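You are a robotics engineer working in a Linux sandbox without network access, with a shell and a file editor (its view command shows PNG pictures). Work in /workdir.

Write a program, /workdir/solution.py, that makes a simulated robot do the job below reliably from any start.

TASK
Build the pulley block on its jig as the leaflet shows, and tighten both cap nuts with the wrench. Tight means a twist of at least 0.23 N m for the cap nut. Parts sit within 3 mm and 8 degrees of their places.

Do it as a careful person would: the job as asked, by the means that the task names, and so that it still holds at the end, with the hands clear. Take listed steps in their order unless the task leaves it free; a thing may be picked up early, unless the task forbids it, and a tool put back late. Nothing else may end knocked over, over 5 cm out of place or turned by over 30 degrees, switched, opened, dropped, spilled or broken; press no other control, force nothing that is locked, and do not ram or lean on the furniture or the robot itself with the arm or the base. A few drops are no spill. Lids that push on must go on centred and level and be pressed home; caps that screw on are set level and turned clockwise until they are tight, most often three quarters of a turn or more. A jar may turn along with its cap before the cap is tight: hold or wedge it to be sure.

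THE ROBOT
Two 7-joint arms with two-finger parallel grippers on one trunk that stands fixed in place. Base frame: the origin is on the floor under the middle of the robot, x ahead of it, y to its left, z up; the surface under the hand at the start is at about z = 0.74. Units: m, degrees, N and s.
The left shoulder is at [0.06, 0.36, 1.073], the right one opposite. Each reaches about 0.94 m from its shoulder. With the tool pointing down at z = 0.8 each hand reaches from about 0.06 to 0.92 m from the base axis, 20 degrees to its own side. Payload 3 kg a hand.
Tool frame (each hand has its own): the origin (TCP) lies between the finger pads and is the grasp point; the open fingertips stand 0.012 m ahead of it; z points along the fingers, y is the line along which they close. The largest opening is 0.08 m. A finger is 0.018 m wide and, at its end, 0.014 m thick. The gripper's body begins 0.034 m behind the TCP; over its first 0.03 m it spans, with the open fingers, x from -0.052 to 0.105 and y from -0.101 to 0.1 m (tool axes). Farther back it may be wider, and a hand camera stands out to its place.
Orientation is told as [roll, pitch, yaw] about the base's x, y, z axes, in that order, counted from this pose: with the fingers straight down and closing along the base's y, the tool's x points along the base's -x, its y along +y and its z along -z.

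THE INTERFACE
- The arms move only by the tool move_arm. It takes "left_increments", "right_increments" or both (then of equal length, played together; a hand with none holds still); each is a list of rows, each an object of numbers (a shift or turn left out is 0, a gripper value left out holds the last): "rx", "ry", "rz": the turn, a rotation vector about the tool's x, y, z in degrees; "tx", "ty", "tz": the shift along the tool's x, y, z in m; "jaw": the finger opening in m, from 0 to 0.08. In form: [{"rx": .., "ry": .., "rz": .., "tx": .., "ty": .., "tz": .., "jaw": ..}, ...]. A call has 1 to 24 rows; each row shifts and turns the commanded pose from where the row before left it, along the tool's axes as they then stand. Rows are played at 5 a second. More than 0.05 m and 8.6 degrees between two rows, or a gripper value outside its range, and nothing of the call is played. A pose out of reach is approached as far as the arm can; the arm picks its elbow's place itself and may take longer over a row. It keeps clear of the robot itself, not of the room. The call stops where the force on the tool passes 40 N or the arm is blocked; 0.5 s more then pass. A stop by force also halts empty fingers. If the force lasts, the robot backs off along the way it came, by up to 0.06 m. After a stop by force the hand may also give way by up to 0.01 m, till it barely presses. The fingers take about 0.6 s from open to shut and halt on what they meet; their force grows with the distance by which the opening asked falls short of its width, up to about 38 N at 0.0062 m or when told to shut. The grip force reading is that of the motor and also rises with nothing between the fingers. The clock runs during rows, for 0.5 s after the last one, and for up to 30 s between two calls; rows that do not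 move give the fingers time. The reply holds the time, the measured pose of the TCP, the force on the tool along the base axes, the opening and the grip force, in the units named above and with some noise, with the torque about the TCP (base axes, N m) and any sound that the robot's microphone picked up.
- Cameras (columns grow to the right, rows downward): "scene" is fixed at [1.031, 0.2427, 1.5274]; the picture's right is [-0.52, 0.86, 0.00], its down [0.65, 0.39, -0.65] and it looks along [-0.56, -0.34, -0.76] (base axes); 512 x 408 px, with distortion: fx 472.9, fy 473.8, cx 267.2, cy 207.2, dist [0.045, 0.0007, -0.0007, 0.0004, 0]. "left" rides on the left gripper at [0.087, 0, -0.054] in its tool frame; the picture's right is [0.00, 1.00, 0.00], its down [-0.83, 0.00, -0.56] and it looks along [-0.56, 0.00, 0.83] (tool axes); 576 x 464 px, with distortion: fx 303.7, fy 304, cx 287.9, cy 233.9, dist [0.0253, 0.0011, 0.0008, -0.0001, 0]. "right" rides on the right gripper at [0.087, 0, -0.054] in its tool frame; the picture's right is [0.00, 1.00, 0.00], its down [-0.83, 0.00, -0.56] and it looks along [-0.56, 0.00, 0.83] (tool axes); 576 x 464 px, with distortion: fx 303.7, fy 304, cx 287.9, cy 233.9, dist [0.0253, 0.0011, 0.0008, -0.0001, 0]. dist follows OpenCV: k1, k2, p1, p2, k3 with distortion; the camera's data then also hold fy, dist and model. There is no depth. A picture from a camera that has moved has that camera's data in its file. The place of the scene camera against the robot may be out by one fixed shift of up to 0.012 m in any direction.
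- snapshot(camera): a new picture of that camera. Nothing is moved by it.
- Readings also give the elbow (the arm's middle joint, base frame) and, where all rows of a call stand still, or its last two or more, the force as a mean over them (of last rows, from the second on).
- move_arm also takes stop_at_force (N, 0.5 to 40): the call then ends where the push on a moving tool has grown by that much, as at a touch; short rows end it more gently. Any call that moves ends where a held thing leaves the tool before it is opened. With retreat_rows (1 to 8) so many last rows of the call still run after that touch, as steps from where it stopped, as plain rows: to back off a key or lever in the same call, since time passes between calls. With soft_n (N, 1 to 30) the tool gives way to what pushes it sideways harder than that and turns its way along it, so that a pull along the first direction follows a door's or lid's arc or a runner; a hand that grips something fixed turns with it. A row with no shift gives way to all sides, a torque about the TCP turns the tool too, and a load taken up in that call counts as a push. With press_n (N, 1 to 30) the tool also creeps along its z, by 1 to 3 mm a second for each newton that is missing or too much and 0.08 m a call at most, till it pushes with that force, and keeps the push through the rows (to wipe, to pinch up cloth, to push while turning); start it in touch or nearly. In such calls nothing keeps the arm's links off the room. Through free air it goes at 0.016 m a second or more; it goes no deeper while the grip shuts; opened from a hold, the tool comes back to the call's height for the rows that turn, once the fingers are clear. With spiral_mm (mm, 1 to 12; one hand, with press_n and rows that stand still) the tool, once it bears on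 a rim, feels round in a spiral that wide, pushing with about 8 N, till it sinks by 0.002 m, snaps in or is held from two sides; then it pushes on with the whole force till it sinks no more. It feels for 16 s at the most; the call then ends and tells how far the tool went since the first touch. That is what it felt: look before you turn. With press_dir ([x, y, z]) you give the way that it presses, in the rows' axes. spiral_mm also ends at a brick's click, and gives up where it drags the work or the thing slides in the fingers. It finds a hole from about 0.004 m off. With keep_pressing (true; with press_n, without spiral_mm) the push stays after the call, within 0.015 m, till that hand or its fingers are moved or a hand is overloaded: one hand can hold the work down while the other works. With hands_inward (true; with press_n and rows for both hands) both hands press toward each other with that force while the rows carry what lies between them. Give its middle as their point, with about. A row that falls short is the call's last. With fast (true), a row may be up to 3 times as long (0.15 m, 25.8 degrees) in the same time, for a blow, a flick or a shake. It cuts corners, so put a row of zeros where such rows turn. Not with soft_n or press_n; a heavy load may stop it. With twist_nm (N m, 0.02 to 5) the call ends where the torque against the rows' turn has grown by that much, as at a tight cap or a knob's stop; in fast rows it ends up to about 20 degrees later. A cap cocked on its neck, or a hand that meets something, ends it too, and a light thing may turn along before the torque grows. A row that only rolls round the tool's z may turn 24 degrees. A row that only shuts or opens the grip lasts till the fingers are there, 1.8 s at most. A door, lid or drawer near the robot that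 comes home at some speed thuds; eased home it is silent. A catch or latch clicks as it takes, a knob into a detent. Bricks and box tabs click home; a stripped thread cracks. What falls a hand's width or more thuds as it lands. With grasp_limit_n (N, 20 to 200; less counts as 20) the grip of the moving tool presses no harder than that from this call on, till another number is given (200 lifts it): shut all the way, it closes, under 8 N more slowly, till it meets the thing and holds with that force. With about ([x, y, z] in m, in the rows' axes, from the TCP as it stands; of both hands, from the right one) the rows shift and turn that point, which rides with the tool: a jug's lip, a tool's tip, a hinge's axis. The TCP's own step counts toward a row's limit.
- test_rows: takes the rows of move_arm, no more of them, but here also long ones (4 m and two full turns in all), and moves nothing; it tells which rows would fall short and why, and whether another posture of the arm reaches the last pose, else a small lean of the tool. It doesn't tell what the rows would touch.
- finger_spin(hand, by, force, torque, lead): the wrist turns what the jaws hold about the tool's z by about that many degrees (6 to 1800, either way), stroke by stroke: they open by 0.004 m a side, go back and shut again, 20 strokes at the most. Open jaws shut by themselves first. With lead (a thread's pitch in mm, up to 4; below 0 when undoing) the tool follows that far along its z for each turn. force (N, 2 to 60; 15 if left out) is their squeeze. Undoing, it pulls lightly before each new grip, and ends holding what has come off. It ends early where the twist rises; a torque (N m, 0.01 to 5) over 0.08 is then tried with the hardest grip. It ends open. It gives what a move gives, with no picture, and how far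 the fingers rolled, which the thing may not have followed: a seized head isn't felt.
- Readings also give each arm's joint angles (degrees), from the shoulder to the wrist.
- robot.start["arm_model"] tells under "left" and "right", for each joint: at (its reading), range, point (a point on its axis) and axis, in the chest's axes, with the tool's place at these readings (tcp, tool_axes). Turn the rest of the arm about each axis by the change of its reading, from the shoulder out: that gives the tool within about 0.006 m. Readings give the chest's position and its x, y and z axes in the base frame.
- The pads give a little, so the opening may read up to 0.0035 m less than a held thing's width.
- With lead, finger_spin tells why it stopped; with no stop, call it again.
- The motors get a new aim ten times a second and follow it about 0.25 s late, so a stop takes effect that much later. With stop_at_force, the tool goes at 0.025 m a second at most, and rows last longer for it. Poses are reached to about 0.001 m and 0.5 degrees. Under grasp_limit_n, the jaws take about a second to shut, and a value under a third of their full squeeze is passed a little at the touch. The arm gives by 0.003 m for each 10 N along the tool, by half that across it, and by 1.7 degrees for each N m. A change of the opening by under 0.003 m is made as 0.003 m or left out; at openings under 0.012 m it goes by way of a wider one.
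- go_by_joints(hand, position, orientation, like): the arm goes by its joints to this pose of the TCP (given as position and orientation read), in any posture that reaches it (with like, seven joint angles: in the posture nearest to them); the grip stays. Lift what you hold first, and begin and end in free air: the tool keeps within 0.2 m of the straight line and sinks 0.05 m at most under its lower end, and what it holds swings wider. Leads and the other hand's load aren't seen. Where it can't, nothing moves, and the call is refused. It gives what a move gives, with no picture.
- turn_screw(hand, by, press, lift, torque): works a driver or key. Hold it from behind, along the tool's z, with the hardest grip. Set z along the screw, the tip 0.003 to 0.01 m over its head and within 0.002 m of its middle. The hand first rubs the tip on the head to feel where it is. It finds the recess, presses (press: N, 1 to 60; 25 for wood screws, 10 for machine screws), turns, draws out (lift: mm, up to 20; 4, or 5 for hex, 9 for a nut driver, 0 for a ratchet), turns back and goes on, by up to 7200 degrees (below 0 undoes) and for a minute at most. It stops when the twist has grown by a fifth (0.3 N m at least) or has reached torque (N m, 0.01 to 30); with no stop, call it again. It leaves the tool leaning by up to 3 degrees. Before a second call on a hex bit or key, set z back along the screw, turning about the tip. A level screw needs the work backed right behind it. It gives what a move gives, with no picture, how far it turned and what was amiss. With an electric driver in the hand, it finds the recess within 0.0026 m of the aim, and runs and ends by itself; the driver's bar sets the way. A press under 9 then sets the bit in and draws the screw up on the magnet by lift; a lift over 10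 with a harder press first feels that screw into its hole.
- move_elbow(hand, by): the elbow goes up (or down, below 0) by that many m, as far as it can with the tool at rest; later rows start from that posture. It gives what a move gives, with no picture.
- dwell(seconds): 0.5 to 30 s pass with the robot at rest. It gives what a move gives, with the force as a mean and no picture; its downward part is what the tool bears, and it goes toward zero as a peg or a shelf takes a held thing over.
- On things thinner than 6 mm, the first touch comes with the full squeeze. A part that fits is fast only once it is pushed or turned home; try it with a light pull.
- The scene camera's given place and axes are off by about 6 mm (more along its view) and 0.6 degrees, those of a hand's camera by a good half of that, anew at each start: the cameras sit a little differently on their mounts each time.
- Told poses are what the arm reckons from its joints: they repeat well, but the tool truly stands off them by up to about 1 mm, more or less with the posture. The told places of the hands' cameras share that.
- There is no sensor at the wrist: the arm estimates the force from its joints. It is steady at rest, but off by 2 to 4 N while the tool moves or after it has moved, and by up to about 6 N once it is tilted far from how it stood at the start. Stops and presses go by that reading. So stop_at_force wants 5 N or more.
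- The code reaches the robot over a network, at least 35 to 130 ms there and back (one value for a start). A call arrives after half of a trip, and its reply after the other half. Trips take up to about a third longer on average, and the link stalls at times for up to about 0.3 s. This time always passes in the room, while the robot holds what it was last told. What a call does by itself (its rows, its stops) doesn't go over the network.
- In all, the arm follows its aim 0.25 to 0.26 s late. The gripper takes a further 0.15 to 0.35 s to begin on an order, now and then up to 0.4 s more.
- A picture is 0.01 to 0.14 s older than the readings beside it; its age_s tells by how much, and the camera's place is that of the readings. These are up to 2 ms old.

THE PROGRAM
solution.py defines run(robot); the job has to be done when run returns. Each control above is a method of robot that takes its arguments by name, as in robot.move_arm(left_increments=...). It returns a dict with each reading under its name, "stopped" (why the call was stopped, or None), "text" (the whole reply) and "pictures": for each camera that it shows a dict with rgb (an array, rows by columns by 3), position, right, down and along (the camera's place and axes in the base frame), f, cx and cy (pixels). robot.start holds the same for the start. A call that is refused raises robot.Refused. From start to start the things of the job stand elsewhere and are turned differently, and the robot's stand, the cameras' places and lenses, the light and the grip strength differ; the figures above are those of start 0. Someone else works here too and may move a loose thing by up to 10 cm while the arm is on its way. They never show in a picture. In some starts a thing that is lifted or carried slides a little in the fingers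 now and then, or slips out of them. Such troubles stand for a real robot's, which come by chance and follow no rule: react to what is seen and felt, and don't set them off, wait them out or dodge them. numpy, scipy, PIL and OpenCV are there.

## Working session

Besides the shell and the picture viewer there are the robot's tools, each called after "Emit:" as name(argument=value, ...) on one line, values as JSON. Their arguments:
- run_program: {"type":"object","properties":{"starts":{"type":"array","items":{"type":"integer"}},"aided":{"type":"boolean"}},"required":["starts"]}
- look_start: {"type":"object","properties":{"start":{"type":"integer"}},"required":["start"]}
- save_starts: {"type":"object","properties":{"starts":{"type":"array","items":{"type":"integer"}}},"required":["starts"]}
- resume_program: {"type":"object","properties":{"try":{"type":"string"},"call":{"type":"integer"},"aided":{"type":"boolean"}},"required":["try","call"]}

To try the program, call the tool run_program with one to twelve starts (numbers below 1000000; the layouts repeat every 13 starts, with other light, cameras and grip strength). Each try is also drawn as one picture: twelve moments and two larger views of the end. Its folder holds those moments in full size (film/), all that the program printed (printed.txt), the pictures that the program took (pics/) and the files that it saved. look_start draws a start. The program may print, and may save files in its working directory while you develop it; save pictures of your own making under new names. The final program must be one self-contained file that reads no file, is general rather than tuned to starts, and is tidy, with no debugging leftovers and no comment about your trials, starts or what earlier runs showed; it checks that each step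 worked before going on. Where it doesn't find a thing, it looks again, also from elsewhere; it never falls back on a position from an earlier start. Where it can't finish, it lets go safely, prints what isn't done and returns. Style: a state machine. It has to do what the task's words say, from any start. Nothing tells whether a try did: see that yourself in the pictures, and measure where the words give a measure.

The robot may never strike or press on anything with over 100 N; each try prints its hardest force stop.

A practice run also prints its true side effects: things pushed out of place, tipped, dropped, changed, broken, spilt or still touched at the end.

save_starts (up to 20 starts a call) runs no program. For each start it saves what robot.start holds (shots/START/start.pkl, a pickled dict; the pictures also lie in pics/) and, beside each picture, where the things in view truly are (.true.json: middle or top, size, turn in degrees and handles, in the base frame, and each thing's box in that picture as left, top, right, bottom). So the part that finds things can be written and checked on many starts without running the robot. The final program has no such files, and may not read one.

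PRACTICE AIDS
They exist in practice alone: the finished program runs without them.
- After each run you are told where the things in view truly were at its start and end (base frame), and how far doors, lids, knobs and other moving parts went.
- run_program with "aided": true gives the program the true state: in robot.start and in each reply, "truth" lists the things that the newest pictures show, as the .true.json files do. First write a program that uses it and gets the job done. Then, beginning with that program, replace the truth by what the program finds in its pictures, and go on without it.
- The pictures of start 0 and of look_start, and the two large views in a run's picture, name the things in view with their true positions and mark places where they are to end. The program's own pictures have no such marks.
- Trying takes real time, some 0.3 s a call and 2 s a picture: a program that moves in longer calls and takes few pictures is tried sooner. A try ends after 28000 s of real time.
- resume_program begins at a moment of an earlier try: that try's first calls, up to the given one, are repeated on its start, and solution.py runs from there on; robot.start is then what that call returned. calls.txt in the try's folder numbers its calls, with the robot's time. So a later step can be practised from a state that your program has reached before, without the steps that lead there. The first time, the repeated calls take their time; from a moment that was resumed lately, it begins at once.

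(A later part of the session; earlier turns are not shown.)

```bash
cd /workdir; ls; ls src dev runs; wc -l src/*.py dev/*.py; cat src/a_geometry.py
```

```text
dev
pics
runs
shots
solution.py
src
start0
dev:
ba.py
base.py
base2.py
e1.py
e10.py
e2.py
e3.py
e4.py
e5.py
e6.py
e7.py
e8.py
e9.py
hook.py
lib.py
m0.py
m1.py
m2.py
m3.py
m4.py
m5.py
m6.py
m7.py
mk.sh
show.py
t1.py
t2.py
t3.py
t4.py
t5.py
t6.py

runs:
002_start0
003_start0
004_start0
005_start0
005_start13
005_start26
006_start0
007_start0
008_start0
009_start0
010_start0
011_start0

src:
a_geometry.py
b_shapes.py
c_vision.py
d_finding.py
e_arm.py
f_bench.py
  275 src/a_geometry.py
   91 src/b_shapes.py
  215 src/c_vision.py
  150 src/d_finding.py
  212 src/e_arm.py
   63 src/f_bench.py
   49 dev/ba.py
   34 dev/base.py
   35 dev/base2.py
   15 dev/e1.py
   24 dev/e10.py
   28 dev/e2.py
   39 dev/e3.py
   20 dev/e4.py
   22 dev/e5.py
   16 dev/e6.py
    7 dev/e7.py
   28 dev/e8.py
   12 dev/e9.py
   23 dev/hook.py
  108 dev/lib.py
   13 dev/m0.py
    7 dev/m1.py
   16 dev/m2.py
   18 dev/m3.py
   23 dev/m4.py
   21 dev/m5.py
   28 dev/m6.py
   11 dev/m7.py
    8 dev/show.py
   25 dev/t1.py
    9 dev/t2.py
   11 dev/t3.py
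   15 dev/t4.py
   14 dev/t5.py
   15 dev/t6.py
 1700 total
import itertools
from functools import cached_property

import cv2
import numpy as np
from scipy import ndimage
from scipy.spatial.transform import Rotation

MM = 0.001
EYE = np.eye(4)
UP = np.array([0.0, 0.0, 1.0])
DOWN = np.diag([-1.0, 1.0, -1.0, 1.0])     # the tool's axes with the fingers straight down


# ---------------------------------------------------------------------------
# Poses (4 x 4 matrices; metres and degrees)
# ---------------------------------------------------------------------------

def pose_of(axes=np.eye(3), origin=(0, 0, 0)):
    pose = np.eye(4)
    pose[:3, :3], pose[:3, 3] = axes, origin
    return pose


def shift(x=0.0, y=0.0, z=0.0):
    return pose_of(origin=(x, y, z))


def turn(x=0.0, y=0.0, z=0.0):
    """The turn by a rotation vector."""
    return pose_of(cv2.Rodrigues(np.radians([x, y, z], dtype=float))[0])


def inverse(pose):
    return pose_of(pose[:3, :3].T, -pose[:3, :3].T @ pose[:3, 3])


def apply(pose, points):
    """The points moved by a pose, or by each of a stack of poses."""
    if pose.ndim == 2:
        return np.asarray(points) @ pose[:3, :3].T + pose[:3, 3]
    return points @ pose[:, :3, :3].transpose(0, 2, 1) + pose[:, None, :3, 3]


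def steps_as_poses(steps):
    """A stack of poses from rows of a shift and a rotation vector."""
    poses = np.tile(EYE, (len(steps), 1, 1))
    poses[:, :3, :3] = Rotation.from_rotvec(steps[:, 3:], degrees=True).as_matrix()
    poses[:, :3, 3] = steps[:, :3]
    return poses


def grid_of(reach, spacing):
    """All steps on a grid that reaches so far to both sides, in each of six ways."""
    axes = [np.arange(-np.ceil(far / gap), np.ceil(far / gap) + 1) * gap
            for far, gap in zip(reach, spacing)]
    return np.stack(np.meshgrid(*axes, indexing="ij"), -1).reshape(-1, len(axes))


def nudged(pose, step):
    """The pose shifted by step[:3] and turned by step[3:], in its own axes."""
    return pose @ shift(*step[:3]) @ turn(*step[3:6])


def step_between(first, second):
    """The step with which nudged() leads from the first pose to the second."""
    change = inverse(first) @ second
    return np.r_[change[:3, 3], Rotation.from_matrix(change[:3, :3]).as_rotvec(degrees=True)]


def unit(vectors):
    return vectors / (np.linalg.norm(vectors, axis=-1, keepdims=True) + 1e-12)


def wrap(angle, period=360.0):
    return (angle + period / 2) % period - period / 2


def heading(vector):
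    return float(np.degrees(np.arctan2(vector[1], vector[0])))


def tilt_of(pose):
    """The angle between the pose's z axis and the vertical."""
    return float(np.degrees(np.arccos(np.clip(pose[2, 2], -1, 1))))


def apart(first, second):
    """The level distance between two poses."""
    return float(np.linalg.norm(first[:2, 3] - second[:2, 3]))


# ---------------------------------------------------------------------------
# Solids: each tells its edges as seen from a point, and the distance to it
# ---------------------------------------------------------------------------

def arc(radius, start, end, centre=(0, 0), count=24):
    angles = np.radians(np.linspace(start, end, count))
    return np.c_[np.cos(angles), np.sin(angles)] * radius + centre


def circle(diameter, centre=(0, 0), count=40):
    return arc(diameter / 2, 0, 360, centre, count + 1)[:-1]


def rectangle(x0, x1, y0, y1):
    return np.array([[x0, y0], [x1, y0], [x1, y1], [x0, y1]], float)


def stadium(length, width):
    reach = (length - width) / 2
    return np.vstack([arc(width / 2, -90, 90, (reach, 0)), arc(width / 2, 90, 270, (-reach, 0))])


def along_line(corners, spacing):
    """Evenly spread points on a polyline, and its direction at each."""
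    sides = np.diff(corners, axis=0)
    ends = np.cumsum(np.linalg.norm(sides, axis=1))
    count = max(int(ends[-1] / spacing), 1)
    at = (np.arange(count) + 0.5) * ends[-1] / count
    index = np.searchsorted(ends, at)
    ways = unit(sides[index])
    return corners[index + 1] - ways * (ends[index] - at)[:, None], ways


class Prism:
    """An outline (anticlockwise, in mm) with holes, drawn out from low to high."""

    def __init__(self, outline, low, high, holes=(), shows="top bottom sides", spacing=2.0):
        self.loops = [np.asarray(loop, float) * MM for loop in (outline, *holes)]
        self.low, self.high = low * MM, high * MM
        self.shows, self.spacing = shows, spacing * MM

    @cached_property
    def rims(self):
        points, ways = [np.zeros((0, 3))], [np.zeros((0, 3))]
        for name, z in (("top", self.high), ("bottom", self.low)):
            for loop in self.loops if name in self.shows else ():
                flat, way = along_line(np.vstack([loop, loop[:1]]), self.spacing)
                points.append(np.c_[flat, np.full(len(flat), z)])
                ways.append(np.c_[way, np.zeros(len(flat))])
        return np.vstack(points), np.vstack(ways)

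    def edges(self, eye):
        points, ways = self.rims
        if "sides" not in self.shows:
            return points, ways
        loop = self.loops[0]
        sides = unit(np.roll(loop, -1, 0) - loop)
        facing = np.sum(sides[:, ::-1] * [1, -1] * (eye[:2] - loop), axis=1) > 0
        sharp = np.sum(sides * np.roll(sides, 1, 0), axis=1) < 0.7
        feet = loop[(facing != np.roll(facing, 1)) | (sharp & facing)]
        heights = along_line(np.array([[self.low], [self.high]]), self.spacing)[0]
        upright = np.c_[np.repeat(feet, len(heights), 0), np.tile(heights, (len(feet), 1))]
        return np.vstack([points, upright]), np.vstack([ways, np.tile(UP, (len(upright), 1))])

    @cached_property
    def field(self):
        """The signed distance to the outline on a grid: corner, cell and values."""
        corner = self.loops[0].min(0) - 0.02
        extent = self.loops[0].max(0) + 0.02 - corner
        cell = max(0.2 * MM, extent.max() / 700)
        mask = np.zeros((extent[::-1] / cell).astype(int) + 1, np.uint8)
        cv2.fillPoly(mask, [np.round((loop - corner) / cell * 16).astype(np.int32)
                            for loop in self.loops], 1, shift=4)
        outside, inside = (cv2.distanceTransform(m, cv2.DIST_L2, 5) for m in (1 - mask, mask))
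        return corner, cell, (outside - inside + mask) * cell

    def distance(self, points):
        corner, cell, values = self.field
        at = (points[..., :2] - corner) / cell
        index = np.clip(np.rint(at), 0, np.array(values.shape[::-1]) - 1).astype(int)
        level = values[index[..., 1], index[..., 0]]
        level = level + np.maximum(np.linalg.norm(at - index, axis=-1) - 1, 0) * cell
        upright = np.maximum(self.low - points[..., 2], points[..., 2] - self.high)
        return np.where((level > 0) & (upright > 0), np.hypot(level, upright),
                        np.maximum(level, upright))

    def hull(self, spacing):
        """Points spread over the outer walls."""
        loop = self.loops[0]
        flat = along_line(np.vstack([loop, loop[:1]]), spacing)[0]
        if len(loop) < 10:
            flat = np.vstack([flat, loop])
        heights = np.linspace(self.low, self.high, int((self.high - self.low) / spacing) + 2)
        return np.vstack([np.c_[flat, np.full(len(flat), z)] for z in heights])


class Tube:
    """A round bar bent along a level line (mm)."""

    def __init__(self, line, height, diameter):
        self.line = np.c_[line, np.full(len(line), height)] * MM
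        self.radius = diameter / 2 * MM
        self.points, self.ways = along_line(self.line, 2 * MM)

    def edges(self, eye):
        out = unit(np.cross(self.ways, self.points - eye)) * self.radius
        return np.vstack([self.points + out, self.points - out]), np.vstack([self.ways] * 2)

    def distance(self, points):
        squares = (np.sum(points ** 2, -1)[..., None] - 2 * points @ self.points.T
                   + np.sum(self.points ** 2, -1))
        return np.sqrt(np.maximum(squares.min(-1), 0)) - self.radius

    def hull(self, spacing):
        points, ways = along_line(self.line, spacing)
        out = np.cross(ways, UP)
        return np.vstack([points + way * self.radius for way in (out, -out, UP, -UP)])


class Lines:
    """Edges that show on a surface (polylines, mm); they have no bulk."""

    def __init__(self, *lines, spacing=1.0):
        parts = [along_line(np.asarray(line, float) * MM, spacing * MM) for line in lines]
        self.points, self.ways = map(np.vstack, zip(*parts))

    def edges(self, eye):
        return self.points, self.ways

    def distance(self, points):
        return np.full(points.shape[:-1], np.inf)

    def hull(self, spacing):
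        return self.points[:1]


class Placed:
    """A solid at a pose of its own."""

    def __init__(self, solid, pose):
        self.solid, self.pose, self.back = solid, pose, inverse(pose)

    def edges(self, eye):
        points, ways = self.solid.edges(apply(self.back, eye))
        return apply(self.pose, points), ways @ self.pose[:3, :3].T

    def distance(self, points):
        return self.solid.distance(apply(self.back, points))

    def hull(self, spacing):
        return apply(self.pose, self.solid.hull(spacing))


class Shape:
    """Several solids in one frame."""

    def __init__(self, *solids):
        self.solids = solids

    def edges(self, eye):
        return tuple(map(np.vstack, zip(*(solid.edges(eye) for solid in self.solids))))

    @cached_property
    def corners(self):
        """For each solid, points that span it."""
        return [solid.hull(4 * MM) for solid in self.solids]

    @cached_property
    def hull(self):
        return np.vstack(self.corners)

    @cached_property
    def bounds(self):
        return self.hull.min(0), self.hull.max(0)

    def distance(self, points, within=0.05):
        """Signed distances; those beyond `within` are only lower bounds."""
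        low, high = self.bounds
        gaps = np.max(np.maximum(low - points, points - high), axis=-1)
        near = gaps < within
        if near.any():
            gaps[near] = np.min([solid.distance(points[near]) for solid in self.solids], axis=0)
        return gaps
```

```bash
cd /workdir; cat src/b_shapes.py src/c_vision.py
```

```text
# ---------------------------------------------------------------------------
# The shapes of the things (mm). A part's origin is the middle of its underside.
# ---------------------------------------------------------------------------

TABLE = 0.74
STUD_SPAN = 36 * MM
STUD_TOP = 79.3 * MM
ALONG_X = pose_of(np.array([[0, 0, 1], [1, 0, 0], [0, 1, 0]]))     # outline in y and z
ALONG_Y = pose_of(np.array([[1, 0, 0], [0, 0, -1], [0, 1, 0]]))    # outline in x and z


def ring(diameter, hole, low, high, **options):
    return Prism(circle(diameter), low, high, [circle(hole)], **options)


def hexagon(across_flats):
    return circle(across_flats / np.cos(np.pi / 6), count=6)


def wrench_shape():
    along = np.array([12, 25, 60, 110, 140, 165])
    half = np.array([16.5, 14.1, 14.75, 15.6, 18.3, 23.1]) / 2
    handle = np.vstack([np.c_[along, -half], np.c_[along, half][::-1]])
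    slot = [[17.1, -8.6], [-3.3, -8.6], [-7.3, 0], [-3.3, 8.6], [17.1, 8.6]]
    head = Prism(np.vstack([arc(19.1, 50, 310), slot]), 0, 7.7, shows="top")
    return Shape(ring(26.2, 18.7, -6, 6, shows="top sides", spacing=1),
                 Prism(handle, -2.6, 2.4, shows="top"),
                 Placed(head, shift(182.3 * MM) @ turn(z=17.6)))


JIG = Shape(
    Prism(rectangle(-84, 84, -44, 44), 0, 8.2, shows="top", spacing=4),
    Prism(stadium(129.7, 58), 8.2, 23.5, shows="top", spacing=3),
    *[Prism(rectangle(x - 22, x + 22, -43.6, -32.4), 0, 8.5, shows="top", spacing=3)
      for x in (-36, 36)],
    *[Prism(circle(9.8, (x, 0)), 23.5, 78, shows="sides") for x in (-36, 36)],
    *[Prism(circle(7.9, (x, 0)), 78, 79.1, shows="top", spacing=1) for x in (-36, 36)])
LEAFLET = Shape(Placed(Prism(rectangle(-210, 210, 0, 300), -3, 0, shows="top", spacing=6),
                       shift(z=6 * MM) @ turn(x=59.7)))
LEAFLET_FOOT = Shape(Prism(rectangle(-210, 210, 0, 30), 0, 6))
SLEEVE = Shape(ring(17.8, 11.5, 0, 36.4, spacing=1))
SHEAVE = Shape(ring(56.2, 18.5, 13.9, 16.4, shows="top"), ring(46, 18.5, 0, 14, shows=""),
               Prism(circle(56.2), 0, 2.5, shows="top"))
DISC = Shape(ring(55.8, 20.1, 0, 3, shows="top"))
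COLLAR = Shape(ring(21.7, 11.4, 0, 11.6, spacing=1))
HOOK = Shape(ring(27.2, 11.3, 0, 13, spacing=1.5),
             Tube(np.vstack([[[12, 0], [33, 0]], arc(20.8, 132.5, -117.5, (60.3, -2.1))]), 6.5, 12))
PLATE = Shape(Prism(stadium(130.2, 58.2), 0, 4, [circle(10.7, (x, 0)) for x in (-36, 36)],
                    shows="top"))
NUT = Shape(Prism(hexagon(16.8), 0, 16.9, [circle(10.3)], spacing=1),
            Prism(circle(15), 16.9, 18.5, shows="top", spacing=1),
            Prism(circle(8.2), 18.5, 21.4, shows="top", spacing=1))
WRENCH = wrench_shape()

RAILS = Shape(*[Prism(rectangle(-120, 120, y - 3.6, y + 3.6), 0, 10, shows="top", spacing=4)
                for y in (-18, 18)], Prism(rectangle(-4, 4, -15, 15), 0, 10, shows=""))
RESTS = Shape(*[Prism(rectangle(x - 4.5, x + 4.5, -23.5, 23.5), 0, 12, shows="top")
                for x in (55, 131)])

FINGER = Shape(Placed(Prism([[0, 10], [0, -6], [4, -7], [12, -36], [28, -36], [25, -24],
                             [14.5, -4], [14.5, 10]], -9, 9), ALONG_X))
FINGER_BULK = np.vstack([
    Placed(Prism([[0, 12], [0, -34], [27, -34], [26, -24], [14.5, -4], [14.5, 12]], -9, 9),
           ALONG_X).hull(4 * MM)])
HAND_BULK = np.vstack([
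    Placed(Prism([[-21, -34], [21, -34], [21, -35], [-21, -35]], -94, 94), ALONG_Y).hull(8 * MM),
    Placed(Prism([[-26, -43], [26, -43], [31, -105], [-31, -105]], -102, 102), ALONG_Y).hull(0.02),
    Placed(Prism([[-53, -37], [-26, -37], [-26, -85], [-53, -85]], -16, 16), ALONG_Y).hull(9 * MM),
    Placed(Prism([[28, -84], [70, -51], [89, -38], [109, -69], [90, -84]], -18, 18),
           ALONG_Y).hull(9 * MM),
    Prism(circle(120), -290, -105).hull(0.04)])


def fingers_at(tool, opening):
    return [(FINGER, tool @ turn(z=side) @ shift(y=opening / 2)) for side in (0, 180)]


def hand_points(*openings):
    """Points on the outside of the hand, with its fingers at each of these openings."""
    return np.vstack([HAND_BULK] + [(FINGER_BULK + [0, opening / 2, 0]) * [1, side, 1]
                                    for opening in openings for side in (-1, 1)])


def finger_marks(opening):
    """The edges of the pads that the hand's own camera sees."""
    lines = np.array([[[8.6, 9.63, -4], [8.6, 9.63, 7]], [[9.07, 1, 9.69], [9.07, 8.5, 9.69]],
                      [[-6, 8.28, -5.28], [6, 8.28, -5.28]], [[-8.85, 1, -5.1], [-8.85, 7, -5.1]],
                      [[8.7, 14.43, -3], [8.7, 14.43, 7]]]) + [0, opening / 2 / MM, 0]
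    return Shape(Lines(*lines, *(lines * [1, -1, 1])))


# ---------------------------------------------------------------------------
# Pictures, and fitting shapes to their edges
# ---------------------------------------------------------------------------

SIGHT_STEPS = 0.7 * MM * 1.22 ** np.arange(27)


class View:
    """A picture and the pose of its camera."""

    def __init__(self, picture, camera, tool=None, opening=None):
        self.rgb = np.asarray(picture["rgb"], np.float32)
        self.smooth = cv2.GaussianBlur(self.rgb, (0, 0), 0.8)
        self.size = np.array(self.rgb.shape[1::-1])
        self.focal = np.array([picture["f"], picture.get("fy", picture["f"])], float)
        self.centre = np.array([picture["cx"], picture["cy"]], float)
        self.lens = np.array(picture.get("dist", np.zeros(5)), float)
        self.camera, self.tool, self.opening = camera, tool, opening

    def pixels(self, points):
        """Where points that are given in the camera's frame show."""
        flat = np.clip(points[..., :2] / np.maximum(points[..., 2:], 1e-3), -3, 3)
        x, y = flat[..., 0], flat[..., 1]
        k1, k2, p1, p2, k3 = self.lens
        r2 = x * x + y * y
        gain = 1 + r2 * (k1 + r2 * (k2 + r2 * k3))
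        bent = np.stack([x * gain + 2 * p1 * x * y + p2 * (r2 + 2 * x * x),
                         y * gain + 2 * p2 * x * y + p1 * (r2 + 2 * y * y)], -1)
        return bent * self.focal + self.centre

    def project(self, points):
        return self.pixels(apply(inverse(self.camera), points))

    def on_level(self, pixels, height):
        """The points at this height that show at these pixels."""
        flat = (np.asarray(pixels, float) - self.centre) / self.focal
        rays = np.concatenate([flat, np.ones_like(flat[..., :1])], -1)
        for _ in range(4):
            rays[..., :2] += flat - (self.pixels(rays) - self.centre) / self.focal
        rays = rays @ self.camera[:3, :3].T
        eye = self.camera[:3, 3]
        return eye + rays * ((height - eye[2]) / np.minimum(rays[..., 2:], -1e-3))

    def inside(self, pixels, border=3):
        return np.all((pixels > border) & (pixels < self.size - 1 - border), axis=-1)

    def fingers(self):
        return [] if self.tool is None else fingers_at(self.tool, self.opening)

    @cached_property
    def contrast(self):
        """For each pixel, how the colour changes: the terms xx, xy, yy."""
        dx, dy = (cv2.Sobel(self.smooth, -1, *order) / 8 for order in ((1, 0), (0, 1)))
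        return np.dstack([np.sum(a * b, -1) for a, b in ((dx, dx), (dx, dy), (dy, dy))])

    @cached_property
    def grain(self):
        """The change of colour per pixel that noise and wood grain make."""
        return float(np.sqrt(np.median(self.contrast[..., 0] + self.contrast[..., 2]))) + 0.3

    @cached_property
    def colours(self):
        """For each class of colour, how surely each pixel is of it; the wood is the reference."""
        logs = np.log(self.smooth + 10)
        tones = np.dstack([logs[..., 0] - logs[..., 1], logs[..., 2] - logs[..., 1], logs.mean(-1)])
        warmth = tones[..., 0] - tones[..., 1]
        woody = (warmth > 0.3) & (warmth < 0.85) & (tones[..., 0] < 0.35)
        red, blue, light = np.moveaxis(tones - np.median(tones[woody] if woody.any() else tones,
                                                         axis=0), -1, 0)
        grey = ramp(blue - red, 0.13, 0.3) * ramp(blue - red, 1.1, 0.8)
        return {"grey": grey,
                "pale": grey * ramp(light, -0.9, -0.6),
                "black": ramp(blue - red, 0.05, 0.2) * ramp(light, -0.45, -0.8),
                "yellow": ramp(-blue, 0.1, 0.3) * ramp(red, 0.6, 0.45),
                "red": ramp(red, 0.35, 0.55),
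                "not wood": ramp(np.hypot(red, blue), 0.12, 0.24)}

    def silhouette(self, bodies, grow=2):
        """A mask of where these bodies (shape, pose) show."""
        mask = np.zeros(self.rgb.shape[:2], np.uint8)
        for shape, pose in bodies:
            for corners in shape.corners:
                outline = cv2.convexHull(self.project(apply(pose, corners)).astype(np.int32))
                cv2.fillConvexPoly(mask, outline, 1)
        return cv2.dilate(mask, np.ones((2 * grow + 1,) * 2, np.uint8)) > 0


def ramp(values, zero, one):
    return np.clip((values - zero) / (one - zero), 0, 1).astype(np.float32)


def sample(image, pixels):
    flat = pixels.reshape(len(pixels), -1, 2).astype(np.float32)
    values = cv2.remap(image, flat, None, cv2.INTER_LINEAR, borderMode=cv2.BORDER_REPLICATE)
    return values.reshape(*pixels.shape[:-1], *image.shape[2:])


def hidden(points, eye, bodies, depth=0.3 * MM):
    """Which points have one of the bodies (shape, pose) between them and the eye."""
    sight = points[:, None] + unit(eye - points)[:, None] * SIGHT_STEPS[:, None]
    covered = np.zeros(len(points), bool)
    for shape, pose in bodies:
        covered |= (shape.distance(apply(inverse(pose), sight), 2 * MM) < -depth).any(1)
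    return covered


def visible_edges(view, shape, pose, screens=()):
    """Edge points in sight (shape's frame), their pixels and their normals in the picture."""
    eye = view.camera[:3, 3]
    points, ways = shape.edges(apply(inverse(pose), eye))
    placed = apply(pose, points)
    pixels = view.project(placed)
    runs = view.project(apply(pose, points + ways * MM)) - pixels
    keep = view.inside(pixels) & (np.linalg.norm(runs, axis=1) > 0.1)
    keep[keep] = ~hidden(placed[keep], eye, [(shape, pose)])
    keep[keep] = ~hidden(placed[keep], eye, screens, depth=0.0)
    return points[keep], pixels[keep], unit(runs[keep, ::-1] * [1, -1])


def scan(view, shape, poses, screens=()):
    """How well the shape's edges lie on the picture's, at each of some similar poses."""
    points, _, normals = visible_edges(view, shape, poses[len(poses) // 2], screens)
    if len(points) < 8:
        return np.zeros(len(poses))
    skip = len(points) // 120 + 1
    points, (x, y) = points[::skip], normals[::skip].T.astype(np.float32)
    pixels = view.pixels(apply((inverse(view.camera) @ poses).astype(np.float32),
                               points.astype(np.float32)))
    xx, xy, yy = np.moveaxis(sample(view.contrast, pixels), -1, 0)
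    across = np.maximum(xx * x * x + 2 * xy * x * y + yy * y * y, 0)
    excess = np.maximum(np.sqrt(across) - np.sqrt(np.maximum(xx + yy - across, 0)), 0)
    return np.mean(excess / (excess + 2 * view.grain), axis=1)


def nearest_edges(view, pixels, normals, span):
    """For each pixel: how far along its normal the picture has an edge, and how clear that is."""
    steps = np.arange(-span - 1.5, span + 1.6, 0.5)
    lines = pixels[:, None] + normals[:, None] * steps[:, None]
    beside = normals[:, None, ::-1] * [1.2, -1.2]
    colours = sum(sample(view.smooth, lines + k * beside) for k in (-1, 0, 1)) / 3
    change = np.linalg.norm(colours[:, 2:] - colours[:, :-2], axis=-1)
    before, middle, after = change[:, :-2], change[:, 1:-1], change[:, 2:]
    clear = middle ** 2 / (middle ** 2 + (3 * view.grain) ** 2)
    merit = np.sqrt(middle) * clear * np.exp(-0.5 * (steps[2:-2] / (0.6 * span)) ** 2)
    merit *= (middle >= before) & (middle >= after)
    best = np.arange(len(pixels)), merit.argmax(1)
    bend = np.maximum(2 * middle[best] - before[best] - after[best], 1e-6)
    offsets = steps[2:-2][best[1]] + np.clip(0.25 * (after[best] - before[best]) / bend, -0.5, 0.5)
    return offsets, clear[best] * (merit[best] > 0)


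def fit(arrange, spread, spans=(6, 4, 3, 2, 2)):
    """Finds the parameters with which shapes lie on the edges of pictures.

    arrange(parameters) lists (view, camera, shape, pose, screens); spread tells how far each
    parameter may be from zero. Returns the parameters and the share of edges that were found.
    """
    spread = np.asarray(spread, float)
    free = np.flatnonzero(spread)
    values, share = np.zeros(len(spread)), 0.0
    for span in spans:
        found = []
        for view, camera, shape, pose, screens in arrange(values):
            view.camera = camera
            points, pixels, normals = visible_edges(view, shape, pose, screens)
            offsets, clear = (nearest_edges(view, pixels, normals, span) if len(points)
                              else np.zeros((2, 0)))
            found.append((points, normals, np.sum(pixels * normals, 1) + offsets, clear))
        clear = np.concatenate([entry[3] for entry in found])
        if len(clear) < 8:
            return values, 0.0

        def misses(trial):
            return np.concatenate([
                np.sum(view.pixels(apply(inverse(camera) @ pose, points)) * normals, 1) - aims
                for (view, camera, _, pose, _), (points, normals, aims, _)
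                in zip(arrange(trial), found)])

        miss = misses(values)
        slopes = np.stack([(misses(values + 0.01 * row) - miss) / 0.01
                           for row in np.diag(spread)[free]], 1)
        step = np.zeros(len(free))
        for width in (span, span / 2, span / 3, span / 3):
            weights = clear / (1 + ((miss + slopes @ step) / width) ** 2) ** 2
            step = -np.linalg.solve(slopes.T * weights @ slopes + np.eye(len(free)),
                                    slopes.T @ (weights * miss) + values[free] / spread[free])
        values[free] += step * spread[free]
        share = float(np.mean(clear * np.exp(-0.5 * (miss + slopes @ step) ** 2)))
    return values, share


def locate(views, shape, pose, search, spread, axes=np.eye(3), screens=(), liking=0.0):
    """Finds a shape near a pose: first on a grid that reaches as far as `search`, then finely.

    Both `search` and `spread` are a shift and a turn about the shape's middle, in these axes;
    `liking` favours the given pose. Returns the pose and the share of the edges that were found.
    """
    middle = np.mean(shape.bounds, axis=0)
    frame = pose_of(axes, apply(pose, middle))
    rest = inverse(frame) @ pose
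    screens = [[*view.fingers(), *screens] for view in views]
    if np.any(search):
        gap = 2 * min(np.linalg.norm(view.camera[:3, 3] - frame[:3, 3]) / view.focal[0]
                      for view in views)
        angle = min(np.degrees(1.3 * gap / np.linalg.norm(shape.hull - middle, axis=1).max()), 6)
        steps = grid_of(search, [gap] * 3 + [angle] * 3)
        poses = frame @ steps_as_poses(steps)
        scores = sum(scan(view, shape, poses @ rest, cover) for view, cover in zip(views, screens))
        scores = scores * (1 - liking * np.linalg.norm(steps / np.add(search, 1e-9), axis=1))
        frame = poses[np.argmax(scores)]
    step, share = fit(lambda step: [(view, view.camera, shape, nudged(frame, step) @ rest, cover)
                                    for view, cover in zip(views, screens)], spread, (4, 3, 2, 2))
    return nudged(frame, step) @ rest, share
```

```bash
cd /workdir; cat src/d_finding.py src/e_arm.py
```

```text
# ---------------------------------------------------------------------------
# Finding things on the table
# ---------------------------------------------------------------------------

AREA = np.array([[0.1, -0.7], [1.25, 0.6]])     # the corners of the region that is mapped
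MOSAIC_CELL = 2 * MM


def level_grid(cell):
    return np.dstack(np.meshgrid(*(np.arange(low, high, cell) for low, high in AREA.T)))


class Mosaic:
    """Several views laid over each other, as a map of the table."""

    GRID = level_grid(MOSAIC_CELL).astype(np.float32)

    def __init__(self, views, screens=()):
        self.views, self.screens, self.layouts = views, list(screens), {}
        self.clear = [1 - view.silhouette([*view.fingers(), *screens]).astype(np.float32)
                      for view in views]

    def layout(self, level):
        """For each view, where it shows the cells at this level, and how much it counts."""
        if level not in self.layouts:
            points = np.dstack([self.GRID, np.full_like(self.GRID[..., 0], TABLE + level)])
            self.layouts[level] = []
            for view, clear in zip(self.views, self.clear):
                seen = apply(inverse(view.camera).astype(np.float32), points)
                pixels = view.pixels(seen).astype(np.float32)
                weight = view.inside(pixels) * sample(clear, pixels) / np.sum(seen ** 2, -1) ** 2
                self.layouts[level].append((pixels, weight))
        return self.layouts[level]

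    def map(self, colour, level):
        layout = self.layout(level)
        total = sum(weight * sample(view.colours[colour], pixels)
                    for view, (pixels, weight) in zip(self.views, layout))
        return total / (sum(weight for _, weight in layout) + 1e-6)

    def matches(self, shape, rest, colour, level, yaws, allowed=1.0, least=0.3, most=6):
        """The likeliest poses (and their scores) of a shape of one colour that rests so."""
        colour_map = self.map(colour, level)
        stencil = footprint(shape, rest)
        half = len(stencil) // 2
        best, best_yaw = np.zeros((2, *colour_map.shape))
        for yaw in yaws:
            turned = cv2.warpAffine(stencil, cv2.getRotationMatrix2D((half, half), -float(yaw), 1),
                                    stencil.shape)
            score = cv2.filter2D(colour_map, -1, turned, borderType=cv2.BORDER_CONSTANT) * allowed
            best_yaw[score > best] = yaw
            best = np.maximum(best, score)
        found = []
        while len(found) < most and best.max() > least:
            cell = np.unravel_index(best.argmax(), best.shape)
            pose = shift(*self.GRID[cell], TABLE) @ turn(z=best_yaw[cell]) @ rest
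            found.append((pose, float(best[cell])))
            cv2.circle(best, (int(cell[1]), int(cell[0])), max(int(half * 0.8), 7), 0, -1)
        return found

    def views_of(self, shape, pose, count=3):
        """The nearest views that show most of a shape."""
        points = apply(pose, shape.hull[::len(shape.hull) // 40 + 1])
        merits = []
        for view, clear in zip(self.views, self.clear):
            pixels = view.project(points)
            shown = np.mean(view.inside(pixels) * sample(clear, pixels))
            merits.append(shown ** 3 / np.linalg.norm(view.camera[:3, 3] - points.mean(0)))
        order = np.argsort(merits)[::-1][:count]
        return [self.views[k] for k in order if merits[k] >= 0.4 * merits[order[0]]]


def footprint(shape, rest):
    """A stencil that weighs what a resting shape covers against a band around it."""
    points = apply(rest, shape.hull)
    half = int(np.linalg.norm(points[:, :2], axis=1).max() / MOSAIC_CELL) + 6
    x, y = np.meshgrid(*[np.arange(-half, half + 1) * MOSAIC_CELL] * 2)
    gaps = np.min([shape.distance(apply(inverse(rest), np.dstack([x, y, np.full_like(x, z)])))
                   for z in np.linspace(points[:, 2].min(), points[:, 2].max(), 9)[1:-1]], axis=0)
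    inside, band = gaps < 0, (gaps > 2.5 * MM) & (gaps < 9 * MM)
    return (inside / inside.sum() - band / band.sum()).astype(np.float32)


def level_search(reach, angle):
    return [reach, reach, 0, 0, 0, angle]


def about_middle(shape, pose, yaw):
    """The pose turned about the vertical through the shape's middle."""
    middle = apply(pose, np.mean(shape.bounds, axis=0))
    return shift(*middle) @ turn(z=yaw) @ shift(*-middle) @ pose


def labels_in_front(view, jig):
    """The jig's pose, or the one half a turn from it: whichever puts the labels where they show."""
    spots = np.array([[x, -38, 8.5] for x in (-54, -44, -28, -18, 18, 28, 44, 54)]) * MM
    return max((jig, jig @ turn(z=180)),
               key=lambda pose: sample(view.smooth, view.project(apply(pose, spots))).mean())


def find_jig(views):
    """The jig's pose, roughly: a yellow plate with a base, labels and studs. Or None."""
    found = []
    for view in views:
        for seed, _ in Mosaic([view]).matches(PLATE, EYE, "yellow", 24 * MM, range(0, 180, 8),
                                              least=0.2, most=3):
            pose, share = locate([view], JIG, seed, level_search(9 * MM, 8), level_search(3 * MM, 3))
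            found.append((labels_in_front(view, pose), share))
    pose, share = max(found, key=lambda entry: entry[1], default=(None, 0))
    return pose if share > 0.52 else None


def find_leaflet(views, jig):
    """The leaflet's pose, roughly: a pale sheet whose foot runs behind the jig. Or None."""
    mosaic = Mosaic(views, [(JIG, jig)])
    place = apply(inverse(jig), np.dstack([mosaic.GRID, np.zeros_like(mosaic.GRID[..., 0])]))
    behind = (np.hypot(place[..., 0], place[..., 1]) < 0.27) & (place[..., 1] > 0.03)
    yaws = heading(jig[:, 0]) + np.arange(-40, 41, 2)
    found = mosaic.matches(LEAFLET_FOOT, EYE, "grey", 6 * MM, yaws, behind, least=0.15, most=1)
    return found[0][0] if found else None


def calibrate(views, jig):
    """Finds how the camera sits on the hand, and the jig, from views of the jig and the fingers.

    Returns the mount, the jig's pose and the share of the edges that were found.
    """
    marks = [finger_marks(view.opening) for view in views]
    shifts = steps_as_poses(grid_of([7 * MM, 7 * MM, 15 * MM, 0, 0, 0], [0.8 * MM] * 2 + [MM] * 4))
    scores = 0
    for view, mark in zip(views, marks):
        view.camera = view.tool @ CAMERA_MOUNT
        scores = scores + scan(view, mark, view.camera @ shifts @ inverse(CAMERA_MOUNT))
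    mount = CAMERA_MOUNT @ inverse(shifts[np.argmax(scores)])
    for view in views:
        view.camera = view.tool @ mount
    jig = locate(views[:2], JIG, jig, level_search(22 * MM, 5), level_search(3 * MM, 3))[0]
    jig = labels_in_front(views[0], jig)

    def arrange(values):
        cameras = [view.tool @ nudged(mount, values[:6]) for view in views]
        return ([(view, camera, JIG, nudged(jig, values[6:12]), view.fingers())
                 for view, camera in zip(views, cameras)]
                + [(view, camera, mark, view.tool @ shift(*values[12:]), ())
                   for view, camera, mark in zip(views, cameras, marks)])

    values, share = fit(arrange, [2 * MM] * 3 + [0.5] * 3 + level_search(2 * MM, 2) + [0.5 * MM] * 3)
    return nudged(mount, values[:6]), nudged(jig, values[6:12]), share


# ---------------------------------------------------------------------------
# The arms
# ---------------------------------------------------------------------------

CAMERA_MOUNT = pose_of(np.array([[0, -0.82708, -0.56208], [1, 0, 0], [0, -0.56208, 0.82708]]),
                       (0.0875, 0, -0.054))
WIDE_OPEN = 0.08
TOUCH_N = 6.5
CRUISE = 45 * MM        # the least height at which anything is moved across the table
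ROWS_PER_CALL = 24
LINK_RADIUS = 0.075
AROUND_LINK = unit(np.array([way for way in itertools.product((-1, 0, 1), (-1, 0, 1), (-1, 0))
                             if any(way)], float)) * LINK_RADIUS


class Hindered(Exception):
    """A move ended early: the hand met something, or lost what it held."""


def told_camera(picture):
    axes = np.column_stack([picture["right"], picture["down"], picture["along"]])
    return pose_of(Rotation.from_matrix(axes).as_matrix(), picture["position"])


def lean_and_yaw(tools):
    """Splits the turn of tool poses into a yaw and a lean (a level rotation vector) after it."""
    ahead = tools[:, :3, 2]
    lean = unit(np.cross(-UP, ahead)) * np.degrees(np.arccos(np.clip(-ahead[:, 2:], -1, 1)))
    back = Rotation.from_rotvec(-lean, degrees=True).apply(-tools[:, :3, 0])
    return lean, np.degrees(np.arctan2(back[:, 1], back[:, 0]))


def paced(poses, pace=0.035):
    """Poses, one a row, that follow a path, speeding up and slowing down softly."""
    steps = np.array([step_between(*pair) for pair in zip(poses, poses[1:])])
    efforts = np.maximum(np.linalg.norm(steps[:, :3], axis=1) / pace,
                         np.linalg.norm(steps[:, 3:], axis=1) / 8) + 1e-9
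    ends = np.cumsum(efforts)
    for count in itertools.count(1):
        speeds = np.minimum(np.minimum(np.arange(count) + 1, count - np.arange(count)) / 4, 1)
        if speeds.sum() >= ends[-1]:
            break
    marks = np.cumsum(speeds) / speeds.sum() * ends[-1]
    index = np.minimum(np.searchsorted(ends, marks), len(steps) - 1)
    shares = 1 - (ends[index] - marks) / efforts[index]
    return [nudged(poses[k], steps[k] * share) for k, share in zip(index, shares)]


class Chain:
    """An arm's joints, for telling which poses it reaches with its elbow up."""

    def __init__(self, model, chest):
        self.at, self.range = np.array(model["at"]), np.array(model["range"])
        self.points = apply(chest, model["point"])
        self.axes = unit(np.array(model["axis"]) @ chest[:3, :3].T)
        self.tool = chest @ pose_of(np.array(model["tool_axes"]).T, model["tcp"])

    def forward(self, angles):
        """The tool's poses, and a point and the axis of every joint."""
        poses, points, axes = np.tile(EYE, (len(angles), 1, 1)), [], []
        for point, axis, change in zip(self.points, self.axes, (angles - self.at).T):
            points.append(poses[:, :3, :3] @ point + poses[:, :3, 3])
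            axes.append(poses[:, :3, :3] @ axis)
            joint = steps_as_poses(np.c_[np.zeros((len(angles), 3)), np.outer(change, axis)])
            joint[:, :3, 3] = point - joint[:, :3, :3] @ point
            poses = poses @ joint
        return poses @ self.tool, np.stack(points, 1), np.stack(axes, 1)

    def bearing(self, tools):
        way = tools[:, :2, 3] - self.points[0, :2]
        return np.degrees(np.arctan2(way[:, 1], way[:, 0]))

    def wrist_roll(self, tools):
        """About where the last joint stands at these poses."""
        middle = self.range[6].mean()
        return middle + wrap(self.bearing(tools) - lean_and_yaw(tools)[1] - middle)

    def solve(self, tools):
        """For each pose: how awkward it is (inf out of reach), and the elbow and the wrist."""
        angles = np.tile([0.0, 25, 0, 110, 0, 45, 0], (len(tools), 1))
        angles[:, 0], angles[:, 6] = self.bearing(tools), self.wrist_roll(tools)
        guess, free = angles[:, 6].copy(), [0, 1, 3, 4, 5, 6]
        for _ in range(12):
            poses, points, axes = self.forward(angles)
            turns = Rotation.from_matrix(tools[:, :3, :3] @ poses[:, :3, :3].transpose(0, 2, 1))
            miss = np.c_[tools[:, :3, 3] - poses[:, :3, 3], 0.2 * turns.as_rotvec()]
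            slopes = np.dstack([np.cross(axes, poses[:, None, :3, 3] - points), 0.2 * axes])[:, free]
            step = np.linalg.solve(slopes @ slopes.transpose(0, 2, 1) + 2e-4 * np.eye(6),
                                   slopes @ miss[..., None])[..., 0]
            angles[:, free] += np.degrees(step / np.maximum(1, 2 * abs(step).max(1))[:, None])
            angles[:, 3] = np.maximum(angles[:, 3], self.range[3, 0])
        room = np.minimum(angles - self.range[:, 0], self.range[:, 1] - angles).min(1)
        room = np.minimum(room, np.minimum(guess - self.range[6, 0], self.range[6, 1] - guess))
        cost = (np.maximum(35 - room, 0) / 20) ** 2
        cost[(room < 10) | (np.linalg.norm(miss, axis=1) > MM)] = np.inf
        return cost, points[:, 3], points[:, 5]


class Arm:
    """One arm with its hand and camera."""

    def __init__(self, robot, side, readings):
        self.robot, self.side, self.readings = robot, side, readings
        chest = pose_of(np.array(readings["chest axes"]).T, readings["chest position"])
        self.chain = Chain(readings["arm_model"][side], chest)
        self.home = shift(0.27, 0.5 if side == "left" else -0.5, 1.15) @ DOWN
        self.aim = self.tool
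        self.mount = CAMERA_MOUNT
        self.jig = None     # the jig's pose as this arm reckons it

    def read(self, name):
        return self.readings[f"{self.side}_{name}"]

    @property
    def tool(self):
        axes = Rotation.from_euler("xyz", self.read("orientation"), degrees=True).as_matrix()
        return pose_of(axes, self.read("position")) @ DOWN

    @property
    def opening(self):
        return self.read("width")

    def call(self, control, **arguments):
        """Uses a control of the robot and returns why it stopped, if it did."""
        self.readings.update(getattr(self.robot, control)(**arguments))
        return self.readings["stopped"]

    def play(self, rows, **options):
        for first in range(0, len(rows), ROWS_PER_CALL):
            part = {f"{self.side}_increments": rows[first:first + ROWS_PER_CALL]}
            if self.call("move_arm", **part, **options):
                self.aim = self.tool
                return False
        return True

    def follow(self, poses, jaw=None, jaw_row=0, rest=2, **options):
        """Takes the tool through these poses, one a row. False if it was stopped on the way."""
        steps = [step_between(first, second) for first, second in zip([self.aim, *poses], poses)]
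        rows = [dict(zip(("tx", "ty", "tz", "rx", "ry", "rz"), map(float, step))) for step in steps]
        if jaw is not None:
            rows[jaw_row]["jaw"] = float(min(jaw, WIDE_OPEN))
        self.aim = poses[-1]
        return self.play(rows + [{} for _ in range(rest)], **options)

    def slide(self, goal, pace=8 * MM, **options):
        """A short, straight move."""
        step = step_between(self.aim, goal)
        count = int(max(np.linalg.norm(step[:3]) / pace, np.linalg.norm(step[3:]) / 3)) + 1
        return self.follow([nudged(self.aim, step * k / count) for k in range(1, count + 1)],
                           **options)

    def feel(self, goal, pace=2.5 * MM):
        """A straight move that ends at a touch. Returns how far short of the goal it ended."""
        self.slide(goal, pace, stop_at_force=TOUCH_N)
        return float(self.tool[2, 3] - goal[2, 3])

    def settle(self, goal, within=0.35 * MM):
        """Goes to a pose near by, and makes up for the friction in the joints."""
        self.slide(goal, rest=3)
        for _ in range(3):
            miss = step_between(self.tool, goal)
            if np.linalg.norm(miss[:3]) < within and np.linalg.norm(miss[3:]) < 0.5:
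                break
            self.aim = self.tool
            self.slide(goal, rest=3)

    def route(self, goal):
        """Closely spaced poses on the direct way to the goal, within the wrist's range."""
        ends = np.array([self.aim, goal])
        leans, yaws = lean_and_yaw(ends)
        likely = self.chain.bearing(ends) - [self.read("joint angles")[6],
                                             self.chain.wrist_roll(ends)[1]]
        yaws = likely + wrap(yaws - likely)
        count = int(max(apart(*ends) / (8 * MM), abs(yaws[1] - yaws[0]) / 3,
                        np.linalg.norm(leans[1] - leans[0]) / 3)) + 2
        turns = np.zeros((count, 6))
        turns[:, 5] = np.linspace(*yaws, count)
        moves = np.c_[np.linspace(*ends[:, :3, 3], count), np.linspace(*leans, count)]
        return steps_as_poses(moves) @ steps_as_poses(turns) @ DOWN

    def travel(self, goal, relief, load=np.zeros((0, 3)), jaw=None):
        """Goes up, across and down to the goal, keeping the hand and its load over everything."""
        poses = self.route(goal)
        points = np.vstack([hand_points(self.opening, self.opening if jaw is None else jaw), load])
        lowest = apply(poses, points)[..., 2].min(1)
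        needed = np.maximum(relief.lift(poses, points, roomy=True) + 8 * MM,
                            TABLE + CRUISE - lowest)
        count = np.arange(len(poses))
        ahead = np.maximum(abs(count - count[:, None]) - 2, 0) * 6 * MM
        poses[:, 2, 3] += np.maximum((needed - ahead).max(1), 0)
        legs = [self.aim, poses[0]], poses, [poses[-1], goal]
        rising, *others = map(paced, legs)
        if not self.follow(rising + sum(others, []), jaw, len(rising)):
            raise Hindered(self.readings["stopped"])
        self.raise_elbow()

    def raise_elbow(self):
        """Brings the elbow back up where it has wandered to one side."""
        cost, elbow, _ = self.chain.solve(self.aim[None])
        if np.isfinite(cost[0]) and elbow[0, 2] - self.read("elbow")[2] > 0.03:
            self.call("move_elbow", hand=self.side, by=float(elbow[0, 2] - self.read("elbow")[2]))

    def set_jaw(self, opening):
        self.play([{"jaw": float(min(opening, WIDE_OPEN))}, {}, {}])

    def look(self):
        picture = self.robot.snapshot(camera=self.side)["pictures"][self.side]
        axes = told_camera(picture)[:3, :3] @ CAMERA_MOUNT[:3, :3].T
        tool = pose_of(Rotation.from_matrix(axes).as_matrix(), self.read("position"))
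        return View(picture, tool @ self.mount, tool, self.opening)
```

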